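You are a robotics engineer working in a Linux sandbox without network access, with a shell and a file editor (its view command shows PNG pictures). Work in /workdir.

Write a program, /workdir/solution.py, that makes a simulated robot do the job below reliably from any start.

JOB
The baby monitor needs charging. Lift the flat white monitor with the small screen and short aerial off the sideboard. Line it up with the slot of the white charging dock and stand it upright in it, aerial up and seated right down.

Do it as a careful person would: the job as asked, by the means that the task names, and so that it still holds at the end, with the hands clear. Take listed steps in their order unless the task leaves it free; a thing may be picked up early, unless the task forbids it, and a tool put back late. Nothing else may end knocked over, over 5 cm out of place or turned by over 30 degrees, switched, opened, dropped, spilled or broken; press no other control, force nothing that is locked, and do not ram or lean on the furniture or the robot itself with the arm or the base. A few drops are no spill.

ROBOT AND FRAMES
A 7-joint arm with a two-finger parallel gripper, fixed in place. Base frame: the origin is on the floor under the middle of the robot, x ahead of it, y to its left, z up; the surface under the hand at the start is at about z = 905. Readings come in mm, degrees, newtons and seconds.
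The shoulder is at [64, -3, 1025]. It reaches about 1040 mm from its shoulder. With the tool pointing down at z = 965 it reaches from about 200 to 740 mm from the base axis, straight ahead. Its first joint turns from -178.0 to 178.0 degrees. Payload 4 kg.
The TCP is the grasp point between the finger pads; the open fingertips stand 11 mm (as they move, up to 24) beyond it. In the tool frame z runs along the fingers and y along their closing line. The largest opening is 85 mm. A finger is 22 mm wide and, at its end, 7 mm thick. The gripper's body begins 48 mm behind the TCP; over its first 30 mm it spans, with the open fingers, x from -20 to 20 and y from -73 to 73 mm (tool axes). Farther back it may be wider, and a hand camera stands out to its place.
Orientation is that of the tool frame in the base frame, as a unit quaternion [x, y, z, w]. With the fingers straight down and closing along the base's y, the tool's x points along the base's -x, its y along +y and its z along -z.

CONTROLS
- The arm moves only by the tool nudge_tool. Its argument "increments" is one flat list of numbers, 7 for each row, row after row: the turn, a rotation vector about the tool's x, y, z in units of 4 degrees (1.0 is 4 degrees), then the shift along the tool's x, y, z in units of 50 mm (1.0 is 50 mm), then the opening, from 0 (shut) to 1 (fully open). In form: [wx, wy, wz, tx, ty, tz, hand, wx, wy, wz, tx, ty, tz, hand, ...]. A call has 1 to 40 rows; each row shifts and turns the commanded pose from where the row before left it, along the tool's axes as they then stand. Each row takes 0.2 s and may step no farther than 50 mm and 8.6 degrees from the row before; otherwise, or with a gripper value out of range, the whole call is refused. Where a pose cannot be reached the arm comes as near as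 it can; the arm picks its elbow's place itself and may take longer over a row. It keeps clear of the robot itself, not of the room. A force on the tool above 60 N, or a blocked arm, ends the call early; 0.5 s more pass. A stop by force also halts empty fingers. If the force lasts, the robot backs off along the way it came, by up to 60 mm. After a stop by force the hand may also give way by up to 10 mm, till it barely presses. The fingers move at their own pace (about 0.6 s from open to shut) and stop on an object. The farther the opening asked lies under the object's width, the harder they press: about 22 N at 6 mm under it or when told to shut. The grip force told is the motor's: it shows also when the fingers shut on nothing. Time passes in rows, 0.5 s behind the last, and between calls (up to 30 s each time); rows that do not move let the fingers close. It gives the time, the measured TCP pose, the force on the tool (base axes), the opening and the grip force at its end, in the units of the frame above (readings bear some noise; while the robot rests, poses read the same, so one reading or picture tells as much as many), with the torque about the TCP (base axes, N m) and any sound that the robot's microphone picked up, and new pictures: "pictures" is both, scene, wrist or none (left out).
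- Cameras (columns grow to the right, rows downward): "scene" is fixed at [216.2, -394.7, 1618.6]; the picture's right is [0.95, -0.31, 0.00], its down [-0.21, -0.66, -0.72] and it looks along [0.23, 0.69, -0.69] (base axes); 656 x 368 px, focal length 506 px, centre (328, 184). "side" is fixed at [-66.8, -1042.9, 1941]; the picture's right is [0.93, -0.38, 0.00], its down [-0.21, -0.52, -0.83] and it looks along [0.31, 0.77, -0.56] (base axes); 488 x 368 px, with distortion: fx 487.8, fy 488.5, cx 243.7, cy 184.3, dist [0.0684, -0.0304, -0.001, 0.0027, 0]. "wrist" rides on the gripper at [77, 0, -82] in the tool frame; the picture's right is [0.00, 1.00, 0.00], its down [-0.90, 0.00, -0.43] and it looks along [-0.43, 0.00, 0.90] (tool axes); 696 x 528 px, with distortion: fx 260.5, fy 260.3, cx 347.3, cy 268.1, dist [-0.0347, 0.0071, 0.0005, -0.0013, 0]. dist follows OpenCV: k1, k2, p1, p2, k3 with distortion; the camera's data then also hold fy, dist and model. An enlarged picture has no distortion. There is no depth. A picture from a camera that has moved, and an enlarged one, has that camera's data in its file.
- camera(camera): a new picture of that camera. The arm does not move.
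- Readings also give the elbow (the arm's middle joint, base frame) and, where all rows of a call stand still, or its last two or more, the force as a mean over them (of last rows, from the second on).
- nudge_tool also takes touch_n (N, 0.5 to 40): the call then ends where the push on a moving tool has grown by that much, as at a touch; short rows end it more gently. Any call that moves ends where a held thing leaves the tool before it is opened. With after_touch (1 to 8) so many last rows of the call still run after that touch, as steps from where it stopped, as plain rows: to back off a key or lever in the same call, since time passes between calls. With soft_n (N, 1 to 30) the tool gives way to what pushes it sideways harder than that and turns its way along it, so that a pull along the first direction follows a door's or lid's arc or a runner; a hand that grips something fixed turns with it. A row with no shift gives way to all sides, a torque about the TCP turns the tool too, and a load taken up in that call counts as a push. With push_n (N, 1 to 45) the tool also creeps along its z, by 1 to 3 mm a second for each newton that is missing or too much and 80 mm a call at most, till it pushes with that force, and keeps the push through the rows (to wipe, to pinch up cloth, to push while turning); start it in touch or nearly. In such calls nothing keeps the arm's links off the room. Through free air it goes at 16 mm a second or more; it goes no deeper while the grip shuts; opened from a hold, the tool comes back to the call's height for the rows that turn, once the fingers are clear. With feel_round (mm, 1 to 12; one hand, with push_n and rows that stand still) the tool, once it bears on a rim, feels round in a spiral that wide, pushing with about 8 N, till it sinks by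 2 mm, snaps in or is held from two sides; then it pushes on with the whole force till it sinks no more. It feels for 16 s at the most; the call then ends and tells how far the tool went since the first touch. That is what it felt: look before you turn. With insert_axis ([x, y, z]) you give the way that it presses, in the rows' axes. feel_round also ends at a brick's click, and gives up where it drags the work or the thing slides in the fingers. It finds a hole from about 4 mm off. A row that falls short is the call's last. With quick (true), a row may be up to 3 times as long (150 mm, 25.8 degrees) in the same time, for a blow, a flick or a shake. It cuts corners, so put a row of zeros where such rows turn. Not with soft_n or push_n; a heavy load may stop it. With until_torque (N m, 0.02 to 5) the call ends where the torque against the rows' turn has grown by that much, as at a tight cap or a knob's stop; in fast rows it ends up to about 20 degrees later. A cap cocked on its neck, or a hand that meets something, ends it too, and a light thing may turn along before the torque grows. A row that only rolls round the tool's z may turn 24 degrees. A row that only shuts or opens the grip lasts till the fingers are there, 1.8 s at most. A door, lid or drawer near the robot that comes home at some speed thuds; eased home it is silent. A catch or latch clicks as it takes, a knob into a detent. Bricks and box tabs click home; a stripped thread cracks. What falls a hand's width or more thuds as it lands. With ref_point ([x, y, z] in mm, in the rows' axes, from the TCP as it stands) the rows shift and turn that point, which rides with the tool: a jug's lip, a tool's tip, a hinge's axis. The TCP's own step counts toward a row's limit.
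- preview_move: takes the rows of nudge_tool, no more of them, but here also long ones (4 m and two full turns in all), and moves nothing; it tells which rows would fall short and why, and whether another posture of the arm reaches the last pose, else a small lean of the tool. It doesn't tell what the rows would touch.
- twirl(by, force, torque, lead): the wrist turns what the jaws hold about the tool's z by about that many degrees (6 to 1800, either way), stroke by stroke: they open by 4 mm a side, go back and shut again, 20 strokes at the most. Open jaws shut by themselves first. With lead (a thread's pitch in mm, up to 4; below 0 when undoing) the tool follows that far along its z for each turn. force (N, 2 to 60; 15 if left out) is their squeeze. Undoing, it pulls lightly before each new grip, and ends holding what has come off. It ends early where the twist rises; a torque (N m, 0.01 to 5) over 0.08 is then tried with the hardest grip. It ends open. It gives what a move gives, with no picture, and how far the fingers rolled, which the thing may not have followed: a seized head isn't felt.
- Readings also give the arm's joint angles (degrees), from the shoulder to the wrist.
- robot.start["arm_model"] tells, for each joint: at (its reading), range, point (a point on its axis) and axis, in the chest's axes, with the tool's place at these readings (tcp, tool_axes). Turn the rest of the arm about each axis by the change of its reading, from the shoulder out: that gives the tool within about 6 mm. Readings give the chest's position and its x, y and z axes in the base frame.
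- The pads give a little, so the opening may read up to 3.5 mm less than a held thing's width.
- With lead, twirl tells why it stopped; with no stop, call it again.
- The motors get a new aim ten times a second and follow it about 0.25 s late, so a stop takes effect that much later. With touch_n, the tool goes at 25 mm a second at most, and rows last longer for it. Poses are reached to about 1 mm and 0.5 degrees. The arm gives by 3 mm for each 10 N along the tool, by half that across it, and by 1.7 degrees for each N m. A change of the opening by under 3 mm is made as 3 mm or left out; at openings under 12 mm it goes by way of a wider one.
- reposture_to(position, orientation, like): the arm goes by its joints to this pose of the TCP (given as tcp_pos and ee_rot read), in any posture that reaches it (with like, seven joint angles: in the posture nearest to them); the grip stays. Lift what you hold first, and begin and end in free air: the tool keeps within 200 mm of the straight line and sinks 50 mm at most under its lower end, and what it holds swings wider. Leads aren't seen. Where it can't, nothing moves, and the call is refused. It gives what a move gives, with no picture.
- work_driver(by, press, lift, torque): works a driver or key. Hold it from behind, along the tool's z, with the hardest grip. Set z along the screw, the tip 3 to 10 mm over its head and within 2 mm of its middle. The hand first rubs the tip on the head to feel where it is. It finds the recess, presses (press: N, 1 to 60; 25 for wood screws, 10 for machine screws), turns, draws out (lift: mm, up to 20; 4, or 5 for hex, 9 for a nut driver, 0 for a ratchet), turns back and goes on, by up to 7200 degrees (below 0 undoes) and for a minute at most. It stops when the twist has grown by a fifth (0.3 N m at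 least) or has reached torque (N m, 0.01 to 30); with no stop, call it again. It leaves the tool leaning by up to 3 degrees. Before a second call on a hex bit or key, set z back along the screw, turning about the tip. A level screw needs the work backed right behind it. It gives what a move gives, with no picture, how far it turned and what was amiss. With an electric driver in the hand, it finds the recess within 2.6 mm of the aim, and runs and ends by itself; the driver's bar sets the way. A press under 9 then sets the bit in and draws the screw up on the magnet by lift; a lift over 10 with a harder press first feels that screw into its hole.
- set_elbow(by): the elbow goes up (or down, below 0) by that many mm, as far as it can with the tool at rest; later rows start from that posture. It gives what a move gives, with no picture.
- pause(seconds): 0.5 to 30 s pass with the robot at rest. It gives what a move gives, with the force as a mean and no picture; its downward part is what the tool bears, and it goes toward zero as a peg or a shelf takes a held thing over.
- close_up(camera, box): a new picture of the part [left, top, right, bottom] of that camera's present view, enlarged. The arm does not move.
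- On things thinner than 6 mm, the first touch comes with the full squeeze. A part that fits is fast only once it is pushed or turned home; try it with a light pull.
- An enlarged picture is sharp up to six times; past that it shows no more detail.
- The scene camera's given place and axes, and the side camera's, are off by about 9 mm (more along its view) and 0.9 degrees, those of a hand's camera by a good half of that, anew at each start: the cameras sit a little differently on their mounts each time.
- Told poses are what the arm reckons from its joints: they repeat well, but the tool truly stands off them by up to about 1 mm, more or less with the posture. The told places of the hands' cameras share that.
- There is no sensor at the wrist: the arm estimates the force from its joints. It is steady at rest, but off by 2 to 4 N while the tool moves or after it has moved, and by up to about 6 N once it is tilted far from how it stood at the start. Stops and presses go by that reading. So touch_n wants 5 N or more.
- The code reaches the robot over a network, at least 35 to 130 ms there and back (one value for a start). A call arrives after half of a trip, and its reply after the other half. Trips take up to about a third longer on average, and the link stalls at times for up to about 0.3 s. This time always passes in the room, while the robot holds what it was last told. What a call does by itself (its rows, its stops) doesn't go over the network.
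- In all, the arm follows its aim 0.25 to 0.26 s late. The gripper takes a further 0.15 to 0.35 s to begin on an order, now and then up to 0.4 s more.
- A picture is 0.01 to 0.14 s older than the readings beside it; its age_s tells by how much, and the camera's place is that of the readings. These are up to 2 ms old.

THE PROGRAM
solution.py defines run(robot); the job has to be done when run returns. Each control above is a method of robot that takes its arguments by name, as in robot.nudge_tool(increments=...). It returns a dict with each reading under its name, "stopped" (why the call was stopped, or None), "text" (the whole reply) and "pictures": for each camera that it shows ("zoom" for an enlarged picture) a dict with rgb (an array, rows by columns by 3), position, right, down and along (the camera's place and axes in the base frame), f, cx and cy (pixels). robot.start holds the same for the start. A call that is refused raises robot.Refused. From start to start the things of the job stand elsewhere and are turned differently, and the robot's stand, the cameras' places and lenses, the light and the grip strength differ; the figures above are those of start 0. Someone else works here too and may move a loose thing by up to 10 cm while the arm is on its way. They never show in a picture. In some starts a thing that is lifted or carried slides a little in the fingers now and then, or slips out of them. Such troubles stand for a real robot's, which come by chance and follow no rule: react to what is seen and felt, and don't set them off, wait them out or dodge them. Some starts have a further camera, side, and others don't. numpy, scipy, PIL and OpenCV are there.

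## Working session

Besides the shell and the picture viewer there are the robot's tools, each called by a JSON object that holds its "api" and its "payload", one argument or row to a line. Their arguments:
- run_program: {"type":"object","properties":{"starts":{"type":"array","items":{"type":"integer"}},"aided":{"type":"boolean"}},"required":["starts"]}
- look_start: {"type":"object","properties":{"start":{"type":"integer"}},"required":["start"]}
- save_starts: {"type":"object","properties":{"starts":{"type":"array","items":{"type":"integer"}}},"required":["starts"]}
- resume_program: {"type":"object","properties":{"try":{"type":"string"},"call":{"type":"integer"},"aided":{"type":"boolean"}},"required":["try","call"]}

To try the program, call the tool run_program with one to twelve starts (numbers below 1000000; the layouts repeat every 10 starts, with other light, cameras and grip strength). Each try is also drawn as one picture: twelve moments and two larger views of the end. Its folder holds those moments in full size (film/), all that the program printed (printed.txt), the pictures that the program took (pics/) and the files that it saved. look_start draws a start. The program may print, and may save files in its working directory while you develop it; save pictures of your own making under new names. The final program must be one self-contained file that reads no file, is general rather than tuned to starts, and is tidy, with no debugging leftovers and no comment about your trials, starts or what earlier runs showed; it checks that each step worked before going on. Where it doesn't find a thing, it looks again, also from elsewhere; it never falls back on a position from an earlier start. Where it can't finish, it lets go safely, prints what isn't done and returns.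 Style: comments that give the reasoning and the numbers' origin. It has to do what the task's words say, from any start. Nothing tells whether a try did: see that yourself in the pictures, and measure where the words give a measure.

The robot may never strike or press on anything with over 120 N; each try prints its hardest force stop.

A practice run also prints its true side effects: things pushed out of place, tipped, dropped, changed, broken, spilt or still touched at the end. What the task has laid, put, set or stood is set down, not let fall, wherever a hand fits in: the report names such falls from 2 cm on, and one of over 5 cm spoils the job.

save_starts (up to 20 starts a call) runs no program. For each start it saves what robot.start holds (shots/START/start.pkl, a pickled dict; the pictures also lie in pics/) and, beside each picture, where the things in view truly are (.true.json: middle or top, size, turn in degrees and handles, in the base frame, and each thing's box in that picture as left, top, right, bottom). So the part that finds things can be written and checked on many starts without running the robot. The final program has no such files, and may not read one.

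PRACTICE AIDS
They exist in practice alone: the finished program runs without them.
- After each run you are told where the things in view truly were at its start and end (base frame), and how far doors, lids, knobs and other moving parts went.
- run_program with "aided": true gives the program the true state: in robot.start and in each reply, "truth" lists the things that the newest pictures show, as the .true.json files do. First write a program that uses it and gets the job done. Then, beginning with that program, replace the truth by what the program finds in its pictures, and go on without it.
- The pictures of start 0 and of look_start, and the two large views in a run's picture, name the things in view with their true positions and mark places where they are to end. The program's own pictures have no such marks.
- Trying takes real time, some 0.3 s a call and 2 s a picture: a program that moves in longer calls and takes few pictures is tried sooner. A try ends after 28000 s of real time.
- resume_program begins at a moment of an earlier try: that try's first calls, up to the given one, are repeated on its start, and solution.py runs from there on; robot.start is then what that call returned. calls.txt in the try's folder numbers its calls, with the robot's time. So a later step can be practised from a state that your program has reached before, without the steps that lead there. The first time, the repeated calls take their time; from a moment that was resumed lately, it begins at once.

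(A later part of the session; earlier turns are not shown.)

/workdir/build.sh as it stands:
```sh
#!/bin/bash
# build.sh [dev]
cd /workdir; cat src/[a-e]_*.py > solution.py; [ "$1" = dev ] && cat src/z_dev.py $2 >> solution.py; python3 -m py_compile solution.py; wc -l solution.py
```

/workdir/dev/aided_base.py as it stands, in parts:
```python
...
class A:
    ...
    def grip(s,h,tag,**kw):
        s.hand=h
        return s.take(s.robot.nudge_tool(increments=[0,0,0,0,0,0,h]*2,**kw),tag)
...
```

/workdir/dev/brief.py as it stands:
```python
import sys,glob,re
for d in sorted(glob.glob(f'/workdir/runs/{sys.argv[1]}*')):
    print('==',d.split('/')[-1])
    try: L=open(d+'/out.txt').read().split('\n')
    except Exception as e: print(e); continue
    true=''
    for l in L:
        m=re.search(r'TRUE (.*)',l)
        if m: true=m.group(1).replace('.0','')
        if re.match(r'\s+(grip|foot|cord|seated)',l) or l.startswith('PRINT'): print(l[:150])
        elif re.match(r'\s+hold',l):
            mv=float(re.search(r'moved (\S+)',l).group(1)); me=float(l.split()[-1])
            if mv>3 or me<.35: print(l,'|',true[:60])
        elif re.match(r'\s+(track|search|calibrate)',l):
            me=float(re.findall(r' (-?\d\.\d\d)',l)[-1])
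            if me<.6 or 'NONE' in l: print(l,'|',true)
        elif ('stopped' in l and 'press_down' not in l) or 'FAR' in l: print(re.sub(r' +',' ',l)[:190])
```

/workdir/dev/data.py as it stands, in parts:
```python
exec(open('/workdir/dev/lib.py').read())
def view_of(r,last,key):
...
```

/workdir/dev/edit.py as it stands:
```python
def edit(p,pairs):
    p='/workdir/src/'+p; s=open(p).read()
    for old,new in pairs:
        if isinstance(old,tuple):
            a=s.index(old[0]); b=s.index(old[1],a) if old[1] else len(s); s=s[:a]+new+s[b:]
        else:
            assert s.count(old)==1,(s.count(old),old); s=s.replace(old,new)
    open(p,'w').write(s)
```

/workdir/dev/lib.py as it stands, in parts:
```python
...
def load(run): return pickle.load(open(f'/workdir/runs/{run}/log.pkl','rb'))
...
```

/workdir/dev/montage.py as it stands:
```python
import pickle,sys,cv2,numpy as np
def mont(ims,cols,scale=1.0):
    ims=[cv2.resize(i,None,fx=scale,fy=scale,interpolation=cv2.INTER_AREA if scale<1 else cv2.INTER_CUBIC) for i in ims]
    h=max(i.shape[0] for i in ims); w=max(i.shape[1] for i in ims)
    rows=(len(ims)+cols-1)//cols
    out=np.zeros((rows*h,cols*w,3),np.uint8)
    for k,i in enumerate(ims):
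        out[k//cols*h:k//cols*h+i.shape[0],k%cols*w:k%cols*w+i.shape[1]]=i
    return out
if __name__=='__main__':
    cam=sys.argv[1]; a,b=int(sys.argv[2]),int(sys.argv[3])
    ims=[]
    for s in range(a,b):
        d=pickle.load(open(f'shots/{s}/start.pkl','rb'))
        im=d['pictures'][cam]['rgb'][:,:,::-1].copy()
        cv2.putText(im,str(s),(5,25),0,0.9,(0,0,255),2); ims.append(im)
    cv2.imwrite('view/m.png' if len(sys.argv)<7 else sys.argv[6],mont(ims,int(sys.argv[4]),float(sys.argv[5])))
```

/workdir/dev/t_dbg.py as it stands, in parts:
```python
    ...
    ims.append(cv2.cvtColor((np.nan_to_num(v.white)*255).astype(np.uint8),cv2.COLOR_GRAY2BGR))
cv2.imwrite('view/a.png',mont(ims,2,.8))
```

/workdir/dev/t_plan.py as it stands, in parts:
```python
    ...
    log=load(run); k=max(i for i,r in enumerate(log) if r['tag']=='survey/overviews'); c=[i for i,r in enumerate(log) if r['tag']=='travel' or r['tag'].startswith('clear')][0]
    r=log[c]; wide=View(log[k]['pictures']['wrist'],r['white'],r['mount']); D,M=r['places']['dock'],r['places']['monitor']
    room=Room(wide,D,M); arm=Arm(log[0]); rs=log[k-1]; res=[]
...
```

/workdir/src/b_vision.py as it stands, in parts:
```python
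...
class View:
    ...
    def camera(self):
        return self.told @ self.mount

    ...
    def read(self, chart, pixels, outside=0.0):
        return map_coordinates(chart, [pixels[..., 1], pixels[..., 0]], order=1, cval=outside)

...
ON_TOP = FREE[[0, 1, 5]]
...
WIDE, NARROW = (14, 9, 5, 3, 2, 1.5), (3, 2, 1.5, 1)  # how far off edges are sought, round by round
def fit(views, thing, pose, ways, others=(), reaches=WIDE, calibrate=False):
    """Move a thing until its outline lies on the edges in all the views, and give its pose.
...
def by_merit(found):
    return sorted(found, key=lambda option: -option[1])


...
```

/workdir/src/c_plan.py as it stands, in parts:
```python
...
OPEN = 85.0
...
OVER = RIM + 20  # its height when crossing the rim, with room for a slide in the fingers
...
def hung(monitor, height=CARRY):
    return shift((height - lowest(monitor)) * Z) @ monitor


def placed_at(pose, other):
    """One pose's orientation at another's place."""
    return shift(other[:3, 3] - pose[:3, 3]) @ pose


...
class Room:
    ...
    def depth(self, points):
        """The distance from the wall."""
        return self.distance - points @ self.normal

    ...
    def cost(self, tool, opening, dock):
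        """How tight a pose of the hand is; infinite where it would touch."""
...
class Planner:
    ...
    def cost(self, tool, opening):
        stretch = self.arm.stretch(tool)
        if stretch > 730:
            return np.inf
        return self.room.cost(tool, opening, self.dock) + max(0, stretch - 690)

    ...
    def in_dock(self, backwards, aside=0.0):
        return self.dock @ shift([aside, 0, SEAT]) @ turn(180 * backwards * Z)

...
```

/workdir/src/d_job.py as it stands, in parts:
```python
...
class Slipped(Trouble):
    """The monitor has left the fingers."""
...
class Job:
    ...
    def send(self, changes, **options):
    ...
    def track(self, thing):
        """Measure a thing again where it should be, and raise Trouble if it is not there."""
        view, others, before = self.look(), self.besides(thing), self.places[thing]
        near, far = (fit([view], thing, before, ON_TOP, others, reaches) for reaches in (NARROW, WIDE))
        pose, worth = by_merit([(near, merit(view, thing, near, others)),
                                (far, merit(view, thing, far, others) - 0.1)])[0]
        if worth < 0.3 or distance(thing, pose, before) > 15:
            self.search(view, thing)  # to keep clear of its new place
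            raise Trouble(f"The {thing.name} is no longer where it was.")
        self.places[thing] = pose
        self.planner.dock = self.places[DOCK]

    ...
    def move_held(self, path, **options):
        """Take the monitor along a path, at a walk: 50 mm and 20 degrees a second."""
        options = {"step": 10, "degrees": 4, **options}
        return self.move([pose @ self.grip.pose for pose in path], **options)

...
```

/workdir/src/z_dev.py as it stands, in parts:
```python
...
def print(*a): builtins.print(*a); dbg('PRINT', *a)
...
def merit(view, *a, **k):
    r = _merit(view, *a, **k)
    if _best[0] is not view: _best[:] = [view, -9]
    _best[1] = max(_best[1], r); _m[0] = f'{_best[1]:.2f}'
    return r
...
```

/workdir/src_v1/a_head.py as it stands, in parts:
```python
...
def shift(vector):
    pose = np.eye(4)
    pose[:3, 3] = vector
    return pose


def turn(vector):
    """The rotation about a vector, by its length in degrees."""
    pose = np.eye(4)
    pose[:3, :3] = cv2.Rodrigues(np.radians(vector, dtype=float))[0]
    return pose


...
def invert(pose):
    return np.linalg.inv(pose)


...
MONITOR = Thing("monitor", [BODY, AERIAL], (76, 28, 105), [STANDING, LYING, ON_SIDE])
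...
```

```bash
cd /workdir; python3 dev/brief.py 014 | cut -c1-190; python3 - <<'EOF'
exec(open('/workdir/dev/lib.py').read())
ims=[]
for s in (28,20,26,29):
    log=load(f'014_start{s}'); r=[r for r in log if r['tag'].endswith('enlarge')][-1]; w=[r for r in log if r.get('pictures',{}).get('wrist')][-1]
    im=w['pictures']['wrist']['rgb'][:,:,::-1].copy(); cv2.putText(im,str(s),(5,20),0,.7,(0,0,255),2); ims.append(im)
cv2.imwrite('view/a.png',mont(ims,2,1))
EOF
```

```text
== 014_start20
      cord None
      grip 28 [-3.  0. 77.] [ 0.  0. -1.] [-1.  0. -0.]
      foot 9.9
      seated True [ 0.7 -0.2 12. ] yaw -0.1 tilt 0.0
PRINT The monitor stands in its dock, seated right down.
== 014_start21
      cord None
      grip 28 [-4.  0. 79.] [ 0.3  0.  -1. ] [-1.   0.  -0.3]
      foot 10.7
      seated True [ 1.3 -0.2 12. ] yaw -0.0 tilt 0.0
PRINT The monitor stands in its dock, seated right down.
== 014_start22
      cord None
      grip 28 [-3.  0. 77.] [ 0.  0. -1.] [-1.  0. -0.]
      hold [-2.9 -1.  84. ] [ 0.  0. -1.] foot 27.5 moved 6.8 merit 0.72 | m [583, 15, 1002] yaw 55 tilt 2 foot 28 d [605, 138, 920] 56
PRINT The monitor has slid in the fingers; allowing for it.
      foot 10.6
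      seated True [ 0.7 -0.7 12. ] yaw -0.7 tilt 0.0
PRINT The monitor stands in its dock, seated right down.
== 014_start23
      cord None
      grip 28 [-4.  0. 79.] [ 0.3  0.  -1. ] [-1.   0.  -0.3]
      hold [ -4.2  -0.4 113.1] [ 0.2  0.  -1. ] foot 0.7 moved 99 merit 0.73 | m [524, 3, 974] yaw -166 tilt 0 foot 2 d [642, 232, 920] 39
PRINT The monitor has slid too far in the fingers.
      seated False [-237.3 -102.7    0. ] yaw 155.3 tilt 0.0
      cord None
      grip 28 [-4.  0. 79.] [ 0.3  0.  -1. ] [-1.   0.  -0.3]
      foot 11.1
      seated True [-1.  -2.3 12. ] yaw 1.8 tilt 0.0
PRINT The monitor stands in its dock, seated right down.
== 014_start24
      cord None
      track monitor [550.1 -58.3   0. ] yaw 37.5 tilt 0.0  0.42 | m [547, -58, 972] yaw 34 tilt 0 foot 0 d [798, 49, 920] 120
      grip 76 [ 0.  6. 72.] [-0.  -0.8 -0.6] [ 0.   0.6 -0.8]
      hold [ -1.4   5.  106.7] [ 0.  -0.8 -0.7] foot 0.2 moved 99 merit 0.84 | m [550, -58, 974] yaw 37 tilt 0 foot 1 d [798, 49, 920] 120
PRINT The monitor has slid too far in the fingers.
      seated False [ 30.8 269.5   0. ] yaw -82.7 tilt 0.0
      cord None
      track monitor [552.8 -59.    0. ] yaw 35.4 tilt 0.0  0.52 | m [549, -59, 972] yaw 37 tilt 0 foot 0 d [798, 49, 920] 120
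      grip 76 [ 0.  6. 72.] [-0.  -0.8 -0.6] [ 0.   0.6 -0.8]
      hold [-1.1  9.7 73.1] [-0.  -0.8 -0.6] foot 33.6 moved 4.7 merit 0.67 | m [554, -61, 1007] yaw 35 tilt 0 foot 34 d [798, 49, 920] 12
      hold [-1.2  7.3 74. ] [-0.  -0.7 -0.7] foot 33.4 moved 6.6 merit 0.68 | m [641, -58, 1008] yaw 79 tilt 1 foot 35 d [798, 49, 920] 12
PRINT The monitor has slid in the fingers; allowing for it.
      foot 15.4
      foot 15.2
      seated True [ 0.  -0.6 12. ] yaw 179.3 tilt 0.0
PRINT The monitor stands in its dock, seated right down.
== 014_start25
      cord None
      grip 28 [-3.  0. 77.] [ 0.  0. -1.] [-1.  0. -0.]
      hold [ -4.2   0.1 113.7] [-0. -0. -1.] foot 0.1 moved 99 merit 0.79 | m [568, 22, 973] yaw 151 tilt 0 foot 0 d [535, 162, 920] 40
PRINT The monitor has slid too far in the fingers.
      seated False [ -63.4 -129.     0. ] yaw 111.6 tilt 0.0
      cord None
      grip 28 [-3.  0. 77.] [ 0.  0. -1.] [-1.  0. -0.]
      hold [  2.3   0.1 112.4] [ 0.  0. -1.] foot 0.3 moved 99 merit 0.86 | m [588, 41, 973] yaw 67 tilt 0 foot 0 d [535, 162, 920] 40
PRINT The monitor has slid too far in the fingers.
      seated False [ -37.5 -127.2    0. ] yaw 27.8 tilt 0.0
      cord None
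      grip 28 [-3.  0. 77.] [ 0.  0. -1.] [-1.  0. -0.]
      foot 14.1
      seated True [ 0.4 -0.1 12. ] yaw -0.4 tilt 0.0
PRINT The monitor stands in its dock, seated right down.
== 014_start26
      cord None
      grip 76 [ 0.  0. 75.] [ 0.  -0.6 -0.8] [-0.  -0.8  0.6]
      hold [ 0.1  0.6 76.3] [-0.  -0.5 -0.8] foot 33.5 moved 3.6 merit 0.89 | m [680, -265, 1007] yaw 128 tilt 0 foot 34 d [589, 152, 920]
      foot 11.4
      seated True [ 0.6  0.7 12. ] yaw 0.2 tilt 0.0
PRINT The monitor stands in its dock, seated right down.
== 014_start27
      cord None
      grip 28 [-3.  0. 77.] [ 0.  0. -1.] [-1.  0. -0.]
      hold [  7.4  -0.  111.5] [-0. -0. -1.] foot 0.2 moved 99 merit 0.85 | m [572, -42, 973] yaw -6 tilt 0 foot 0 d [623, 116, 920] 73
PRINT The monitor has slid too far in the fingers.
      seated False [-165.9    3.6    0. ] yaw -79.2 tilt 0.0
      cord None
      grip 28 [-3.  0. 77.] [ 0.  0. -1.] [-1.  0. -0.]
      hold [-4.6 -0.1 79.7] [ 0.  0. -1.] foot 32.4 moved 4.8 merit 0.61 | m [593, -32, 1005] yaw -88 tilt 2 foot 31 d [623, 116, 920] 
      hold [-3.3  0.  81.7] [ 0.  0. -1.] foot 32.2 moved 3.2 merit 0.66 | m [604, -26, 1006] yaw -129 tilt 0 foot 33 d [623, 116, 920]
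      foot 11.1
      seated True [ 1.6  0.4 12. ] yaw -0.1 tilt 0.0
PRINT The monitor stands in its dock, seated right down.
== 014_start28
      cord None
      grip 76 [ 0. -6. 72.] [ 0.   0.8 -0.6] [-0.  -0.6 -0.8]
      foot 12.0
      seated True [-1. -0. 12.] yaw -179.5 tilt 0.0
PRINT The monitor stands in its dock, seated right down.
== 014_start29
      cord 32.0
PRINT The cord lies across the slot; moving it aside.
      cord 37.0
      grip 28 [-3.  0. 77.] [ 0.  0. -1.] [-1.  0. -0.]
      hold [-4.1  0.6 80.8] [ 0.  0. -1.] foot 30.8 moved 4.0 merit 0.62 | m [455, 350, 1004] yaw -84 tilt 1 foot 30 d [307, 523, 920] 
      hold [ -0.1   0.6 116.5] [ 0. -0. -1.] foot -0.1 moved 99 merit 0.80 | m [411, 432, 973] yaw 154 tilt 0 foot 0 d [307, 523, 920] 14
PRINT The monitor has slid too far in the fingers.
      seated False [-138.     4.8    0. ] yaw 12.2 tilt 0.0
      cord 37.0
      grip 28 [-3.  0. 77.] [ 0.  0. -1.] [-1.  0. -0.]
      hold [ -3.5   0.8 103.6] [ 0.  0. -1.] foot 8.1 moved 28.1 merit 0.73 | m [414, 432, 983] yaw 153 tilt 0 foot 10 d [307, 523, 920] 1
PRINT The monitor has slid in the fingers; allowing for it.
      foot 12.2
      seated True [-4.2 -0.6 12. ] yaw -1.5 tilt 0.0
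PRINT The monitor stands in its dock, seated right down.
```

View /workdir/view/a.png

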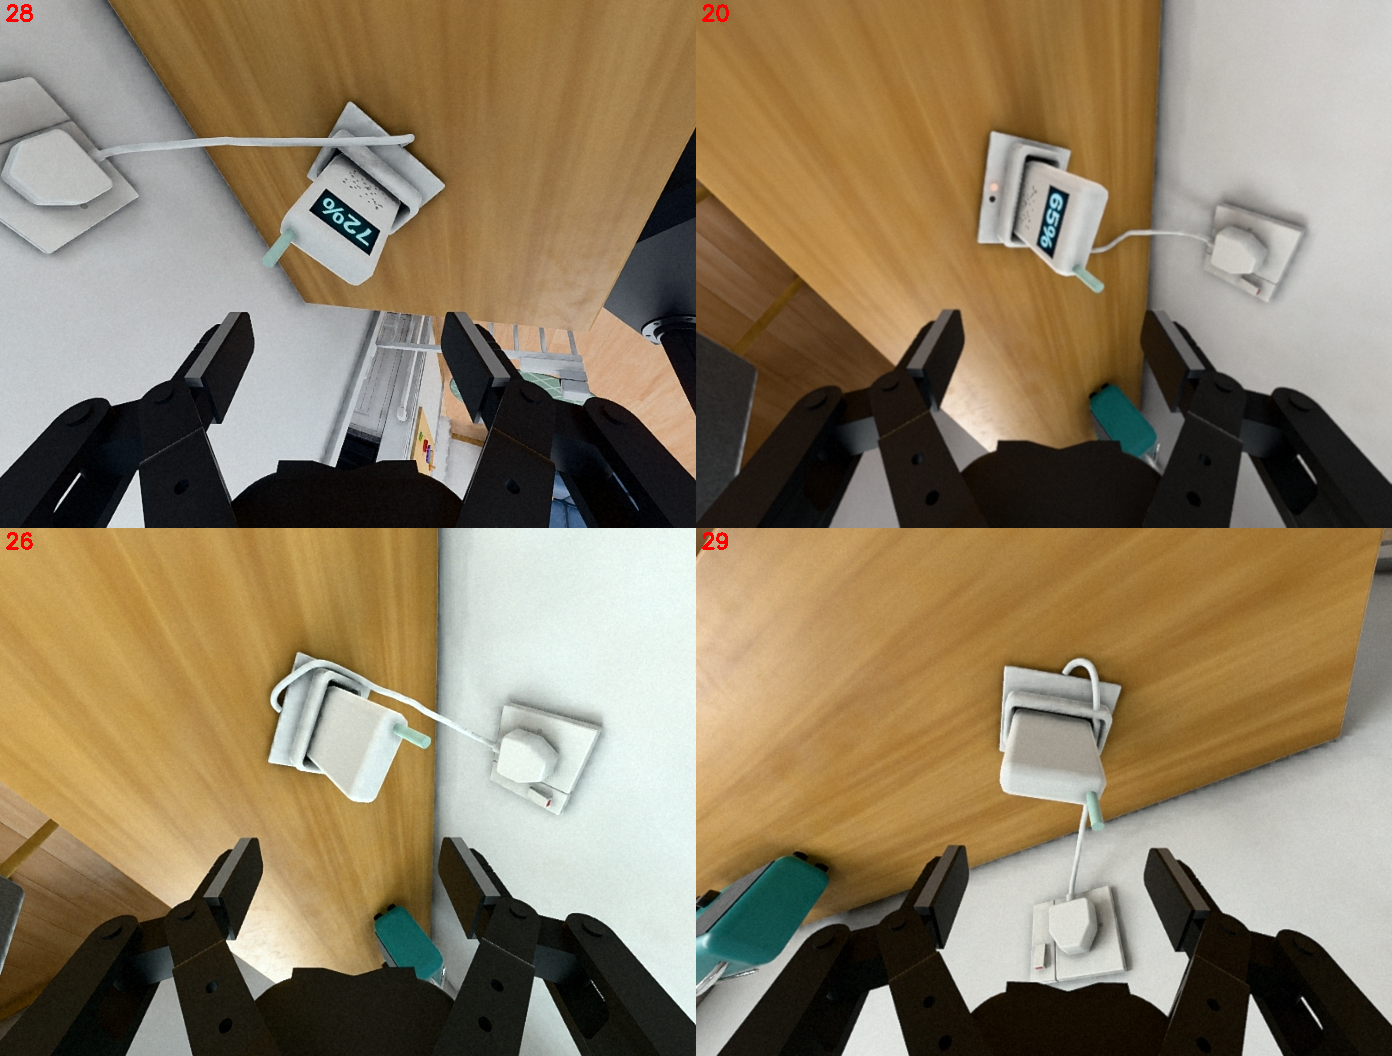

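```bash
cd /workdir; tail -3 runs/014_start28/calls.txt; tail -8 runs/014_start28/out.txt | cut -c1-150; cat > solution.py <<'EOF'
import numpy as np
from scipy.spatial.transform import Rotation
def run(robot):
    R=np.array([[0,1,0],[1,0,0],[0,0,-1.]]).T
    robot.reposture_to(position=[545,200,1140],orientation=Rotation.from_matrix(R).as_quat().tolist())
    robot.camera(camera='wrist')
EOF
```

```text
37 60.0 s camera
38 62.1 s close_up
39 62.3 s camera
 36 seated/locate/view_closely/travel  t=59.9 n=7 p=[513.6 113.5 189.1] F=[-0.8, 0.6, -0.3] w=85.3 q=[-35  21 -43  86 165 -70 120]   
 37 seated/locate/view_closely         camera TRUE m [539.0, 164.0, 984.0] yaw -6.0 tilt 0 foot 12.0 d [538.0, 163.0, 920.0] 173.0
 38 seated/locate/search/enlarge       close_up TRUE m [539.0, 164.0, 984.0] yaw -6.0 tilt 0 foot 12.0 d [538.0, 163.0, 920.0] 173.0
      search monitor [538.7 163.8  12. ] yaw -5.9 tilt 0.0  0.94
 39 seated/track                       camera TRUE m [539.0, 164.0, 984.0] yaw -6.0 tilt 0 foot 12.0 d [538.0, 163.0, 920.0] 173.0
      track dock [537.8 163.9   0. ] yaw 173.7 tilt 0.0  0.94
      seated True [-1. -0. 12.] yaw -179.5 tilt 0.0
PRINT The monitor stands in its dock, seated right down.
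```

{"api": "resume_program", "payload": {
  "try": "014_start28",
  "call": 39,
  "aided": true
}}

```text
start 28: the program ran to its end; ended at 74 s after 2 calls; force stops 0; side effects: none; picture: runs/015_start28/film.png
truly, at the start (base frame, mm): baby monitor middle [701.0, -180.0, 972.0], turned -153.0 degrees; baby monitor dock top [538.0, 163.0, 917.0], turned 173.0 degrees; baby monitor dock middle [538.0, 163.0, 920.0], turned 173.0 degrees; monitor dock cord middle [633.0, 160.0, 960.0]; monitor dock plug middle [742.0, 219.0, 1045.0], turned -45.0 degrees; monitor dock socket switch middle [780.0, 195.0, 1065.0], turned to 20.0 degrees (shut 0.0, open 20.0)
truly, at the end (base frame, mm): baby monitor middle [539.0, 164.0, 984.0], turned -6.0 degrees; baby monitor dock top [538.0, 163.0, 917.0], turned 173.0 degrees; monitor dock cord middle [633.0, 160.0, 960.0]; monitor dock plug middle [742.0, 219.0, 1045.0], turned -45.0 degrees; baby monitor dock middle [538.0, 163.0, 920.0], turned 173.0 degrees; monitor dock socket switch middle [780.0, 195.0, 1065.0], turned to 20.0 degrees (shut 0.0, open 20.0)
truly, parts that move: monitor dock socket switch turns from 0 (shut) to 20 (open) degrees: 20 at the start, 20 to 20 on the way, 20 at the end; radio volume knob turns from 0 (shut) to 270 (open) degrees: 0 at the start, 0 to 0 on the way, 0 at the end; radio tuning knob turns from 0 (shut) to 270 (open) degrees: 0 at the start, 0 to 0 on the way, 0 at the end
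```

```bash
cd /workdir; ./build.sh dev; ls runs/015_start28/pics | tail -4; cp $(ls runs/015_start28/pics/*wrist*.png | tail -1) view/a.png
```

```text
1285 solution.py
049_wrist.json
049_wrist.png
052_wrist.json
052_wrist.png
```

View /workdir/view/a.png

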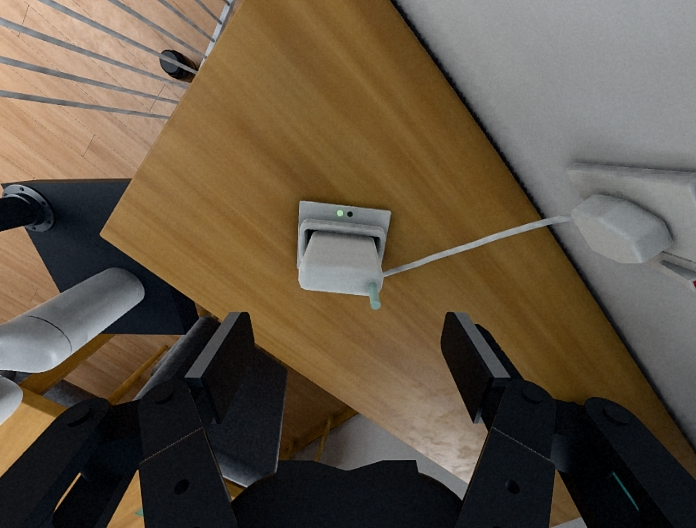

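```bash
cd /workdir; python3 - <<'EOF'
exec(open('/workdir/dev/edit.py').read())
edit('d_job.py',[
('''        near, far = (fit([view], thing, before, ON_TOP, others, reaches) for reaches in (NARROW, WIDE))
        pose, worth = by_merit([(near, merit(view, thing, near, others)),
                                (far, merit(view, thing, far, others) - 0.1)])[0]
''','''        near, far = (fit([view], thing, before, ON_TOP, others, reaches) for reaches in (NARROW, WIDE))
        pose, worth = by_merit((pose, merit(view, thing, pose, others) - doubt)
                               for pose, doubt in ((near, 0), (before, 0.02), (far, 0.1)))[0]
'''),
])
EOF
cat > dev/x_drop.py <<'EOF'

_insert = Job.insert; _done = []
def _ins(self, backwards):
    if _done: return _insert(self, backwards)
    _done.append(1)
    rng = np.random.default_rng(int(self.robot.start['pictures']['wrist']['rgb'].sum()))
    kind = rng.choice(KINDS); m = self.places[MONITOR]; c = shift(MONITOR.middle)
    print('SCENARIO', kind)
    if kind == 'lie':
        tilt = min((m @ c @ turn(s * 25 * X) @ invert(c) for s in (-1, 1)), key=lambda p: self.planner.cost(p @ self.grip.pose, 40) + 300 * (self.planner.room.depth(p[:3, 3] + 250 * p[:3, 2]) > 330) + 5 * rng.random())
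        self.move_held([hung(tilt, 8)])
    elif kind == 'side':
        tilt = min((m @ c @ turn(s * 58 * Y) @ invert(c) for s in (-1, 1)), key=lambda p: self.planner.cost(hung(p, 8) @ self.grip.pose, 40))
        self.move_held([hung(tilt, 30), hung(tilt, 5)])
    elif kind == 'dock':
        g = self.planner.in_dock(backwards) @ shift([rng.uniform(-30, 30), rng.uniform(-18, 18), 0])
        self.move_held([hung(m, OVER), hung(g, OVER)])
    self.opening = OPEN; self.grip = None; self.send([np.eye(4)] * 6)
    self.places[MONITOR] = hung(placed_at(m, self.places[MONITOR]))
    raise Slipped('test drop')
Job.insert = _ins
EOF
(echo "KINDS=['lie']"; cat dev/x_drop.py) > /tmp/x.py; ./build.sh dev /tmp/x.py
```

```text
1307 solution.py
```

{"api": "run_program", "payload": {
  "starts": [30,31,33,35,37,39],
  "aided": true
}}

```text
start 30: the program ran to its end; ended at 98 s after 62 calls; force stops 0; side effects: none; picture: runs/016_start30/film.png
truly, at the start (base frame, mm): baby monitor middle [576.0, 15.0, 972.0], turned -51.0 degrees; baby monitor dock top [535.0, 162.0, 917.0], turned -73.0 degrees; baby monitor dock middle [535.0, 162.0, 920.0], turned -73.0 degrees; monitor dock plug middle [742.0, 219.0, 1045.0], turned -45.0 degrees; monitor dock cord middle [684.0, 175.0, 934.0]
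truly, at the end (base frame, mm): baby monitor middle [537.0, 163.0, 984.0], turned 106.0 degrees; baby monitor dock top [535.0, 162.0, 917.0], turned -73.0 degrees; baby monitor dock middle [535.0, 162.0, 920.0], turned -73.0 degrees; monitor dock cord middle [684.0, 175.0, 934.0]; monitor dock plug middle [742.0, 219.0, 1045.0], turned -45.0 degrees; monitor dock socket switch middle [780.0, 195.0, 1065.0], turned to 20.0 degrees (shut 0.0, open 20.0)
truly, parts that move: monitor dock socket switch turns from 0 (shut) to 20 (open) degrees: 20 at the start, 20 to 20 on the way, 20 at the end; sideboard drawer slides from 0 (shut) to 260 (open) mm: 0 at the start, 0 to 0 on the way, 0 at the end
SCENARIO lie
test drop
The monitor stands in its dock, seated right down.

start 31: the program ran to its end; ended at 248 s after 165 calls; force stops 0; side effects: none; picture: runs/016_start31/film.png
truly, at the start (base frame, mm): baby monitor middle [659.0, -134.0, 972.0], turned -61.0 degrees; baby monitor dock top [571.0, 127.0, 917.0], turned 38.0 degrees; baby monitor dock middle [571.0, 127.0, 920.0], turned 38.0 degrees; monitor dock cord middle [662.0, 183.0, 948.0]; monitor dock plug middle [778.0, 184.0, 1045.0], turned -45.0 degrees
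truly, at the end (base frame, mm): baby monitor middle [571.0, 127.0, 985.0], turned -142.0 degrees; baby monitor dock top [571.0, 127.0, 917.0], turned 38.0 degrees; baby monitor dock middle [571.0, 127.0, 920.0], turned 38.0 degrees; monitor dock cord middle [662.0, 183.0, 948.0]; monitor dock plug middle [778.0, 184.0, 1045.0], turned -45.0 degrees; monitor dock socket switch middle [815.0, 159.0, 1065.0], turned to 20.0 degrees (shut 0.0, open 20.0)
truly, parts that move: monitor dock socket switch turns from 0 (shut) to 20 (open) degrees: 20 at the start, 20 to 20 on the way, 20 at the end; sideboard drawer slides from 0 (shut) to 260 (open) mm: 0 at the start, 0 to 0 on the way, 0 at the end
The monitor has slid in the fingers; allowing for it.
SCENARIO lie
test drop
The monitor is no longer where it was.
The monitor slipped out of the fingers.
The monitor has slid too far in the fingers.
The monitor slipped out of the fingers.
The monitor has slid in the fingers; allowing for it.
The monitor slipped out of the fingers.
The monitor slipped out of the fingers.
The monitor has slid in the fingers; allowing for it.
The monitor stands in its dock, seated right down.

start 33: the program ran to its end; ended at 203 s after 124 calls; force stops 0; side effects: none; picture: runs/016_start33/film.png
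truly, at the start (base frame, mm): baby monitor middle [525.0, 4.0, 972.0], turned -168.0 degrees; baby monitor dock top [642.0, 232.0, 917.0], turned 39.0 degrees; baby monitor dock middle [642.0, 232.0, 920.0], turned 39.0 degrees; monitor dock cord middle [673.0, 285.0, 954.0]
truly, at the end (base frame, mm): baby monitor middle [643.0, 234.0, 984.0], turned 39.0 degrees; baby monitor dock top [642.0, 232.0, 917.0], turned 39.0 degrees; monitor dock plug middle [742.0, 219.0, 1045.0], turned -45.0 degrees; monitor dock socket switch middle [780.0, 195.0, 1065.0], turned to 20.0 degrees (shut 0.0, open 20.0); monitor dock cord middle [673.0, 285.0, 954.0]; baby monitor dock middle [642.0, 232.0, 920.0], turned 39.0 degrees
truly, parts that move: monitor dock socket switch turns from 0 (shut) to 20 (open) degrees: 20 at the start, 20 to 20 on the way, 20 at the end; sideboard drawer slides from 0 (shut) to 260 (open) mm: 0 at the start, 0 to 0 on the way, 0 at the end
SCENARIO lie
test drop
The monitor has slid in the fingers; allowing for it.
The monitor has slid in the fingers; allowing for it.
The monitor has slid in the fingers; allowing for it.
The monitor has slid in the fingers; allowing for it.
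The dock is no longer where it was.
The monitor stands in its dock, seated right down.

start 35: the program ran to its end; ended at 260 s after 162 calls; force stops 0; side effects: none; picture: runs/016_start35/film.png
truly, at the start (base frame, mm): baby monitor middle [540.0, -15.0, 972.0], turned -81.0 degrees; baby monitor dock top [535.0, 162.0, 917.0], turned 40.0 degrees; baby monitor dock middle [535.0, 162.0, 920.0], turned 40.0 degrees; monitor dock cord middle [625.0, 218.0, 949.0]; monitor dock plug middle [742.0, 219.0, 1045.0], turned -45.0 degrees; monitor dock socket switch middle [780.0, 195.0, 1065.0], turned to 20.0 degrees (shut 0.0, open 20.0)
truly, at the end (base frame, mm): baby monitor middle [535.0, 162.0, 984.0], turned 40.0 degrees; baby monitor dock top [535.0, 162.0, 917.0], turned 40.0 degrees; baby monitor dock middle [535.0, 162.0, 920.0], turned 40.0 degrees; monitor dock cord middle [625.0, 218.0, 949.0]; monitor dock plug middle [742.0, 219.0, 1045.0], turned -45.0 degrees; monitor dock socket switch middle [780.0, 195.0, 1065.0], turned to 20.0 degrees (shut 0.0, open 20.0)
truly, parts that move: monitor dock socket switch turns from 0 (shut) to 20 (open) degrees: 20 at the start, 20 to 20 on the way, 20 at the end; sideboard drawer slides from 0 (shut) to 260 (open) mm: 0 at the start, 0 to 0 on the way, 0 at the end
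The monitor has slid too far in the fingers.
SCENARIO lie
test drop
The monitor has slid in the fingers; allowing for it.
The monitor has slid too far in the fingers.
The monitor has slid in the fingers; allowing for it.
The monitor stands in its dock, seated right down.

start 37: the program ran to its end; ended at 117 s after 66 calls; force stops 0; side effects: none; picture: runs/016_start37/film.png
truly, at the start (base frame, mm): baby monitor middle [581.0, -42.0, 972.0], turned -6.0 degrees; baby monitor dock top [623.0, 116.0, 917.0], turned 73.0 degrees; baby monitor dock middle [623.0, 116.0, 920.0], turned 73.0 degrees; monitor dock cord middle [675.0, 175.0, 941.0]; monitor dock plug middle [778.0, 184.0, 1045.0], turned -45.0 degrees
truly, at the end (base frame, mm): baby monitor middle [624.0, 116.0, 985.0], turned -107.0 degrees; baby monitor dock top [623.0, 116.0, 917.0], turned 73.0 degrees; monitor dock cord middle [675.0, 175.0, 941.0]; monitor dock plug middle [778.0, 184.0, 1045.0], turned -45.0 degrees; baby monitor dock middle [623.0, 116.0, 920.0], turned 73.0 degrees; monitor dock socket switch middle [815.0, 159.0, 1065.0], turned to 20.0 degrees (shut 0.0, open 20.0)
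truly, parts that move: monitor dock socket switch turns from 0 (shut) to 20 (open) degrees: 20 at the start, 20 to 20 on the way, 20 at the end; sideboard drawer slides from 0 (shut) to 260 (open) mm: 0 at the start, 0 to 0 on the way, 0 at the end
SCENARIO lie
test drop
The monitor has slid in the fingers; allowing for it.
The monitor stands in its dock, seated right down.

start 39: the program ran to its end; ended at 129 s after 77 calls; force stops 0; side effects: none; picture: runs/016_start39/film.png
truly, at the start (base frame, mm): baby monitor middle [470.0, 324.0, 972.0], turned -42.0 degrees; baby monitor dock top [309.0, 523.0, 917.0], turned 145.0 degrees; baby monitor dock middle [309.0, 523.0, 920.0], turned 145.0 degrees; monitor dock cord middle [309.0, 585.0, 950.0]; monitor dock plug middle [370.0, 679.0, 1045.0], turned 0.0 degrees
truly, at the end (base frame, mm): baby monitor middle [311.0, 524.0, 984.0], turned 143.0 degrees; baby monitor dock top [305.0, 524.0, 917.0], turned 143.0 degrees; monitor dock cord middle [305.0, 587.0, 951.0]; baby monitor dock middle [305.0, 524.0, 920.0], turned 143.0 degrees; monitor dock plug middle [370.0, 679.0, 1045.0], turned 0.0 degrees; monitor dock socket switch middle [414.0, 689.0, 1065.0], turned to 20.0 degrees (shut 0.0, open 20.0)
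truly, parts that move: monitor dock socket switch turns from 0 (shut) to 20 (open) degrees: 20 at the start, 20 to 20 on the way, 20 at the end; sideboard drawer slides from 0 (shut) to 260 (open) mm: 0 at the start, 0 to 0 on the way, 0 at the end
The cord lies across the slot; moving it aside.
SCENARIO lie
test drop
The monitor stands in its dock, seated right down.
```

```bash
cd /workdir; python3 dev/brief.py 016 | grep -v "cord None\|seated False" | cut -c1-180 | awk '/== 016_start30/{s=1} /== 016_start31/{s=0} /== 016_start39/{s=1} !s'
```

```text
== 016_start31
      grip 28 [-4.  0. 79.] [ 0.3  0.  -1. ] [-1.   0.  -0.3]
      hold [ -2.6  -0.6 100.4] [ 0.3 -0.  -1. ] foot 13.7 moved 21.6 merit 0.81 | m [658, -132, 988] yaw -62 tilt 1 foot 15 d [571, 127, 920] 
PRINT The monitor has slid in the fingers; allowing for it.
PRINT SCENARIO lie
PRINT test drop
PRINT The monitor is no longer where it was.
      grip 76 [ 0. -6. 72.] [ 0.   0.8 -0.6] [-0.  -0.6 -0.8]
 69 carry/move_held t=109.5 n=12 p=[572.9 -30.7 64.7] F=[-0.6, -2.5, -0.3] w=10.5 q=[ 42 22 46 108 3 31 -39] stopped in row 7: the held thing left the tool; the commande 
PRINT The monitor slipped out of the fingers.
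      grip 76 [ 0. -6. 72.] [ 0.   0.8 -0.6] [-0.  -0.6 -0.8]
      hold [ -0.5 -33.6  72.3] [ 0.   0.8 -0.6] foot 7.8 moved 99 merit 0.78 | m [578, -37, 919] yaw 47 tilt 91 foot 0 d [571, 127, 920] 38
PRINT The monitor has slid too far in the fingers.
 88 put_down/move_held t=133.3 n=1 p=[572.4 -34.7 55.4] F=[-0.9, -1.7, 0.6] w=0.0 q=[ 52 26 51 115 25 21 -70] stopped in row 1: the held thing left the tool; the commande 
PRINT The monitor slipped out of the fingers.
      grip 76 [ 0. -6. 72.] [ 0.   0.8 -0.6] [-0.  -0.6 -0.8]
      hold [-0.4 -8.2 73.2] [ 0.   0.7 -0.7] foot 27.7 moved 8.0 merit 0.72 | m [580, -38, 951] yaw 48 tilt 86 foot 27 d [571, 127, 920] 3
PRINT The monitor has slid in the fingers; allowing for it.
110 carry/move_held t=165.8 n=12 p=[605.4 -21.2 100.1] F=[-0.2, -1.2, 0.6] w=25.4 q=[-3 35 -2 65 2 81 42] stopped in row 6: the held thing left the tool; the commande 
PRINT The monitor slipped out of the fingers.
      grip 76 [ 0. -6. 72.] [ 0.   0.8 -0.6] [-0.  -0.6 -0.8]
131 carry/move_held t=196.4 n=12 p=[612.1 -17.2 99.4] F=[-2.3, -1.1, 0.4] w=59.7 q=[ -4 38 -12 61 13 85 58] stopped in row 12: the held thing left the tool; the command 
PRINT The monitor slipped out of the fingers.
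      grip 76 [ 0. -6. 72.] [ 0.   0.8 -0.6] [-0.  -0.6 -0.8]
      hold [ 0.3 -9.3 72.9] [-0.   0.7 -0.7] foot 28.2 moved 6.9 merit 0.76 | m [584, -21, 951] yaw 144 tilt 86 foot 28 d [571, 127, 920] 
PRINT The monitor has slid in the fingers; allowing for it.
      foot 14.8
      seated True [ 0.9  0.6 12. ] yaw 179.8 tilt 0.0
PRINT The monitor stands in its dock, seated right down.
== 016_start33
      grip 28 [-4.  0. 79.] [ 0.3  0.  -1. ] [-1.   0.  -0.3]
PRINT SCENARIO lie
PRINT test drop
      grip 76 [ 0. -6. 72.] [ 0.   0.8 -0.6] [-0.  -0.6 -0.8]
      foot 0.2
      grip 28 [-12.   0.  83.] [ 0.7  0.  -0.7] [ 0.7 -0.   0.7]
      hold [-11.8  -0.5  79.9] [ 0.8 -0.  -0.6] foot 34.1 moved 6.8 merit 0.58 | m [547, 152, 1007] yaw 39 tilt 1 foot 34 d [642, 232, 920] 3
PRINT The monitor has slid in the fingers; allowing for it.
      hold [-16.5  -0.3  80.3] [ 0.8 -0.  -0.6] foot 32.6 moved 8.4 merit 0.59 | m [548, 154, 1006] yaw 39 tilt 5 foot 30 d [642, 232, 920] 3
PRINT The monitor has slid in the fingers; allowing for it.
      hold [-20.4  -0.2  82.2] [ 0.6 -0.  -0.8] foot 34.0 moved 34.7 merit 0.59 | m [546, 151, 1007] yaw 39 tilt 8 foot 30 d [642, 232, 920] 3
PRINT The monitor has slid in the fingers; allowing for it.
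      hold [-19.1  -0.3  81.4] [ 0.7 -0.  -0.7] foot 29.1 moved 18.1 merit 0.60 | m [538, 145, 1006] yaw 39 tilt 11 foot 27 d [642, 232, 920] 
PRINT The monitor has slid in the fingers; allowing for it.
      hold [-18.6  -0.4  80.5] [ 0.7 -0.  -0.7] foot 32.4 moved 4.8 merit 0.59 | m [542, 149, 1005] yaw 39 tilt 1 foot 32 d [642, 232, 920] 3
      search dock [643.4 232.6   0. ] yaw 39.1 tilt 0.0 NONE 0.35 | m [639, 230, 1022] yaw 39 tilt 2 foot 48 d [642, 232, 920] 39
      track FAILED dock 0.35 | m [639, 230, 1022] yaw 39 tilt 2 foot 48 d [642, 232, 920] 39
PRINT The dock is no longer where it was.
      foot 2.7
      grip 28 [-9.  0. 82.] [ 0.5  0.  -0.9] [-0.9  0.  -0.5]
      hold [-6.4  0.4 82.3] [ 0.5  0.  -0.9] foot 34.6 moved 4.3 merit 0.78 | m [519, 131, 1008] yaw 40 tilt 0 foot 35 d [642, 232, 920] 3
      foot 13.5
      seated True [ 1.7  1.8 12. ] yaw 0.4 tilt 0.0
PRINT The monitor stands in its dock, seated right down.
== 016_start35
      grip 28 [-3.  0. 77.] [ 0.  0. -1.] [-1.  0. -0.]
      hold [ -8.4  -0.1 112.8] [-0.  0. -1.] foot -0.4 moved 99 merit 0.88 | m [553, 8, 973] yaw -166 tilt 0 foot 0 d [535, 162, 920] 40
PRINT The monitor has slid too far in the fingers.
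      grip 28 [-3.  0. 77.] [ 0.  0. -1.] [-1.  0. -0.]
PRINT SCENARIO lie
PRINT test drop
 54 seated/withdraw t=81.0 n=9 p=[622.6 18.1 150.6] F=[1.0, -0.8, 1.5] w=85.2 q=[ -13 56 -30 24 4 118 -147] FAR 
      track monitor [575.1  79.   14. ] yaw 39.1 tilt 90.0  0.59 | m [618, 27, 919] yaw 40 tilt 90 foot 0 d [535, 162, 920] 40
      grip 76 [ 0.  3. 60.] [-0. -1.  0.] [ 0. -0. -1.]
      hold [-0.1  4.9 56.1] [ 0. -1.  0.] foot 32.8 moved 5.2 merit 0.70 | m [618, 26, 954] yaw 40 tilt 90 foot 35 d [535, 162, 920] 40
PRINT The monitor has slid in the fingers; allowing for it.
      foot -1.0
      grip 76 [ 0.  6. 72.] [-0.  -0.8 -0.6] [ 0.   0.6 -0.8]
      hold [-0.5 28.8 72. ] [ 0.  -0.8 -0.6] foot 11.6 moved 99 merit 0.95 | m [608, 37, 932] yaw -150 tilt 90 foot 13 d [535, 162, 920] 
PRINT The monitor has slid too far in the fingers.
      foot -0.9
      grip 76 [ 0.  6. 72.] [-0.  -0.8 -0.6] [ 0.   0.6 -0.8]
      hold [-0.5  5.1 78.8] [ 0.  -0.7 -0.7] foot 29.5 moved 6.4 merit 0.64 | m [612, 30, 1003] yaw 30 tilt 2 foot 30 d [535, 162, 920] 40
PRINT The monitor has slid in the fingers; allowing for it.
      foot 2.5
      grip 28 [-3.  0. 77.] [ 0.  0. -1.] [-1.  0. -0.]
      foot 10.8
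      seated True [-0.2 -0.6 12. ] yaw 0.2 tilt 0.0
PRINT The monitor stands in its dock, seated right down.
== 016_start37
      grip 28 [-3.  0. 77.] [ 0.  0. -1.] [-1.  0. -0.]
PRINT SCENARIO lie
PRINT test drop
      grip 76 [ 0. -6. 68.] [ 0.   0.9 -0.4] [-0.  -0.4 -0.9]
      hold [ -1.  -11.2  68.1] [ 0.   0.9 -0.4] foot 34.7 moved 9.3 merit 0.56 | m [644, -8, 1007] yaw -138 tilt 16 foot 34 d [623, 116, 920]
PRINT The monitor has slid in the fingers; allowing for it.
      hold [-1.1 -9.  67.3] [ 0.   0.9 -0.4] foot 35.6 moved 4.7 merit 0.67 | m [640, -5, 1008] yaw -112 tilt 1 foot 35 d [623, 116, 920] 
      foot 12.3
      seated True [ 0.6 -0.5 12. ] yaw 179.0 tilt 0.0
PRINT The monitor stands in its dock, seated right down.
```

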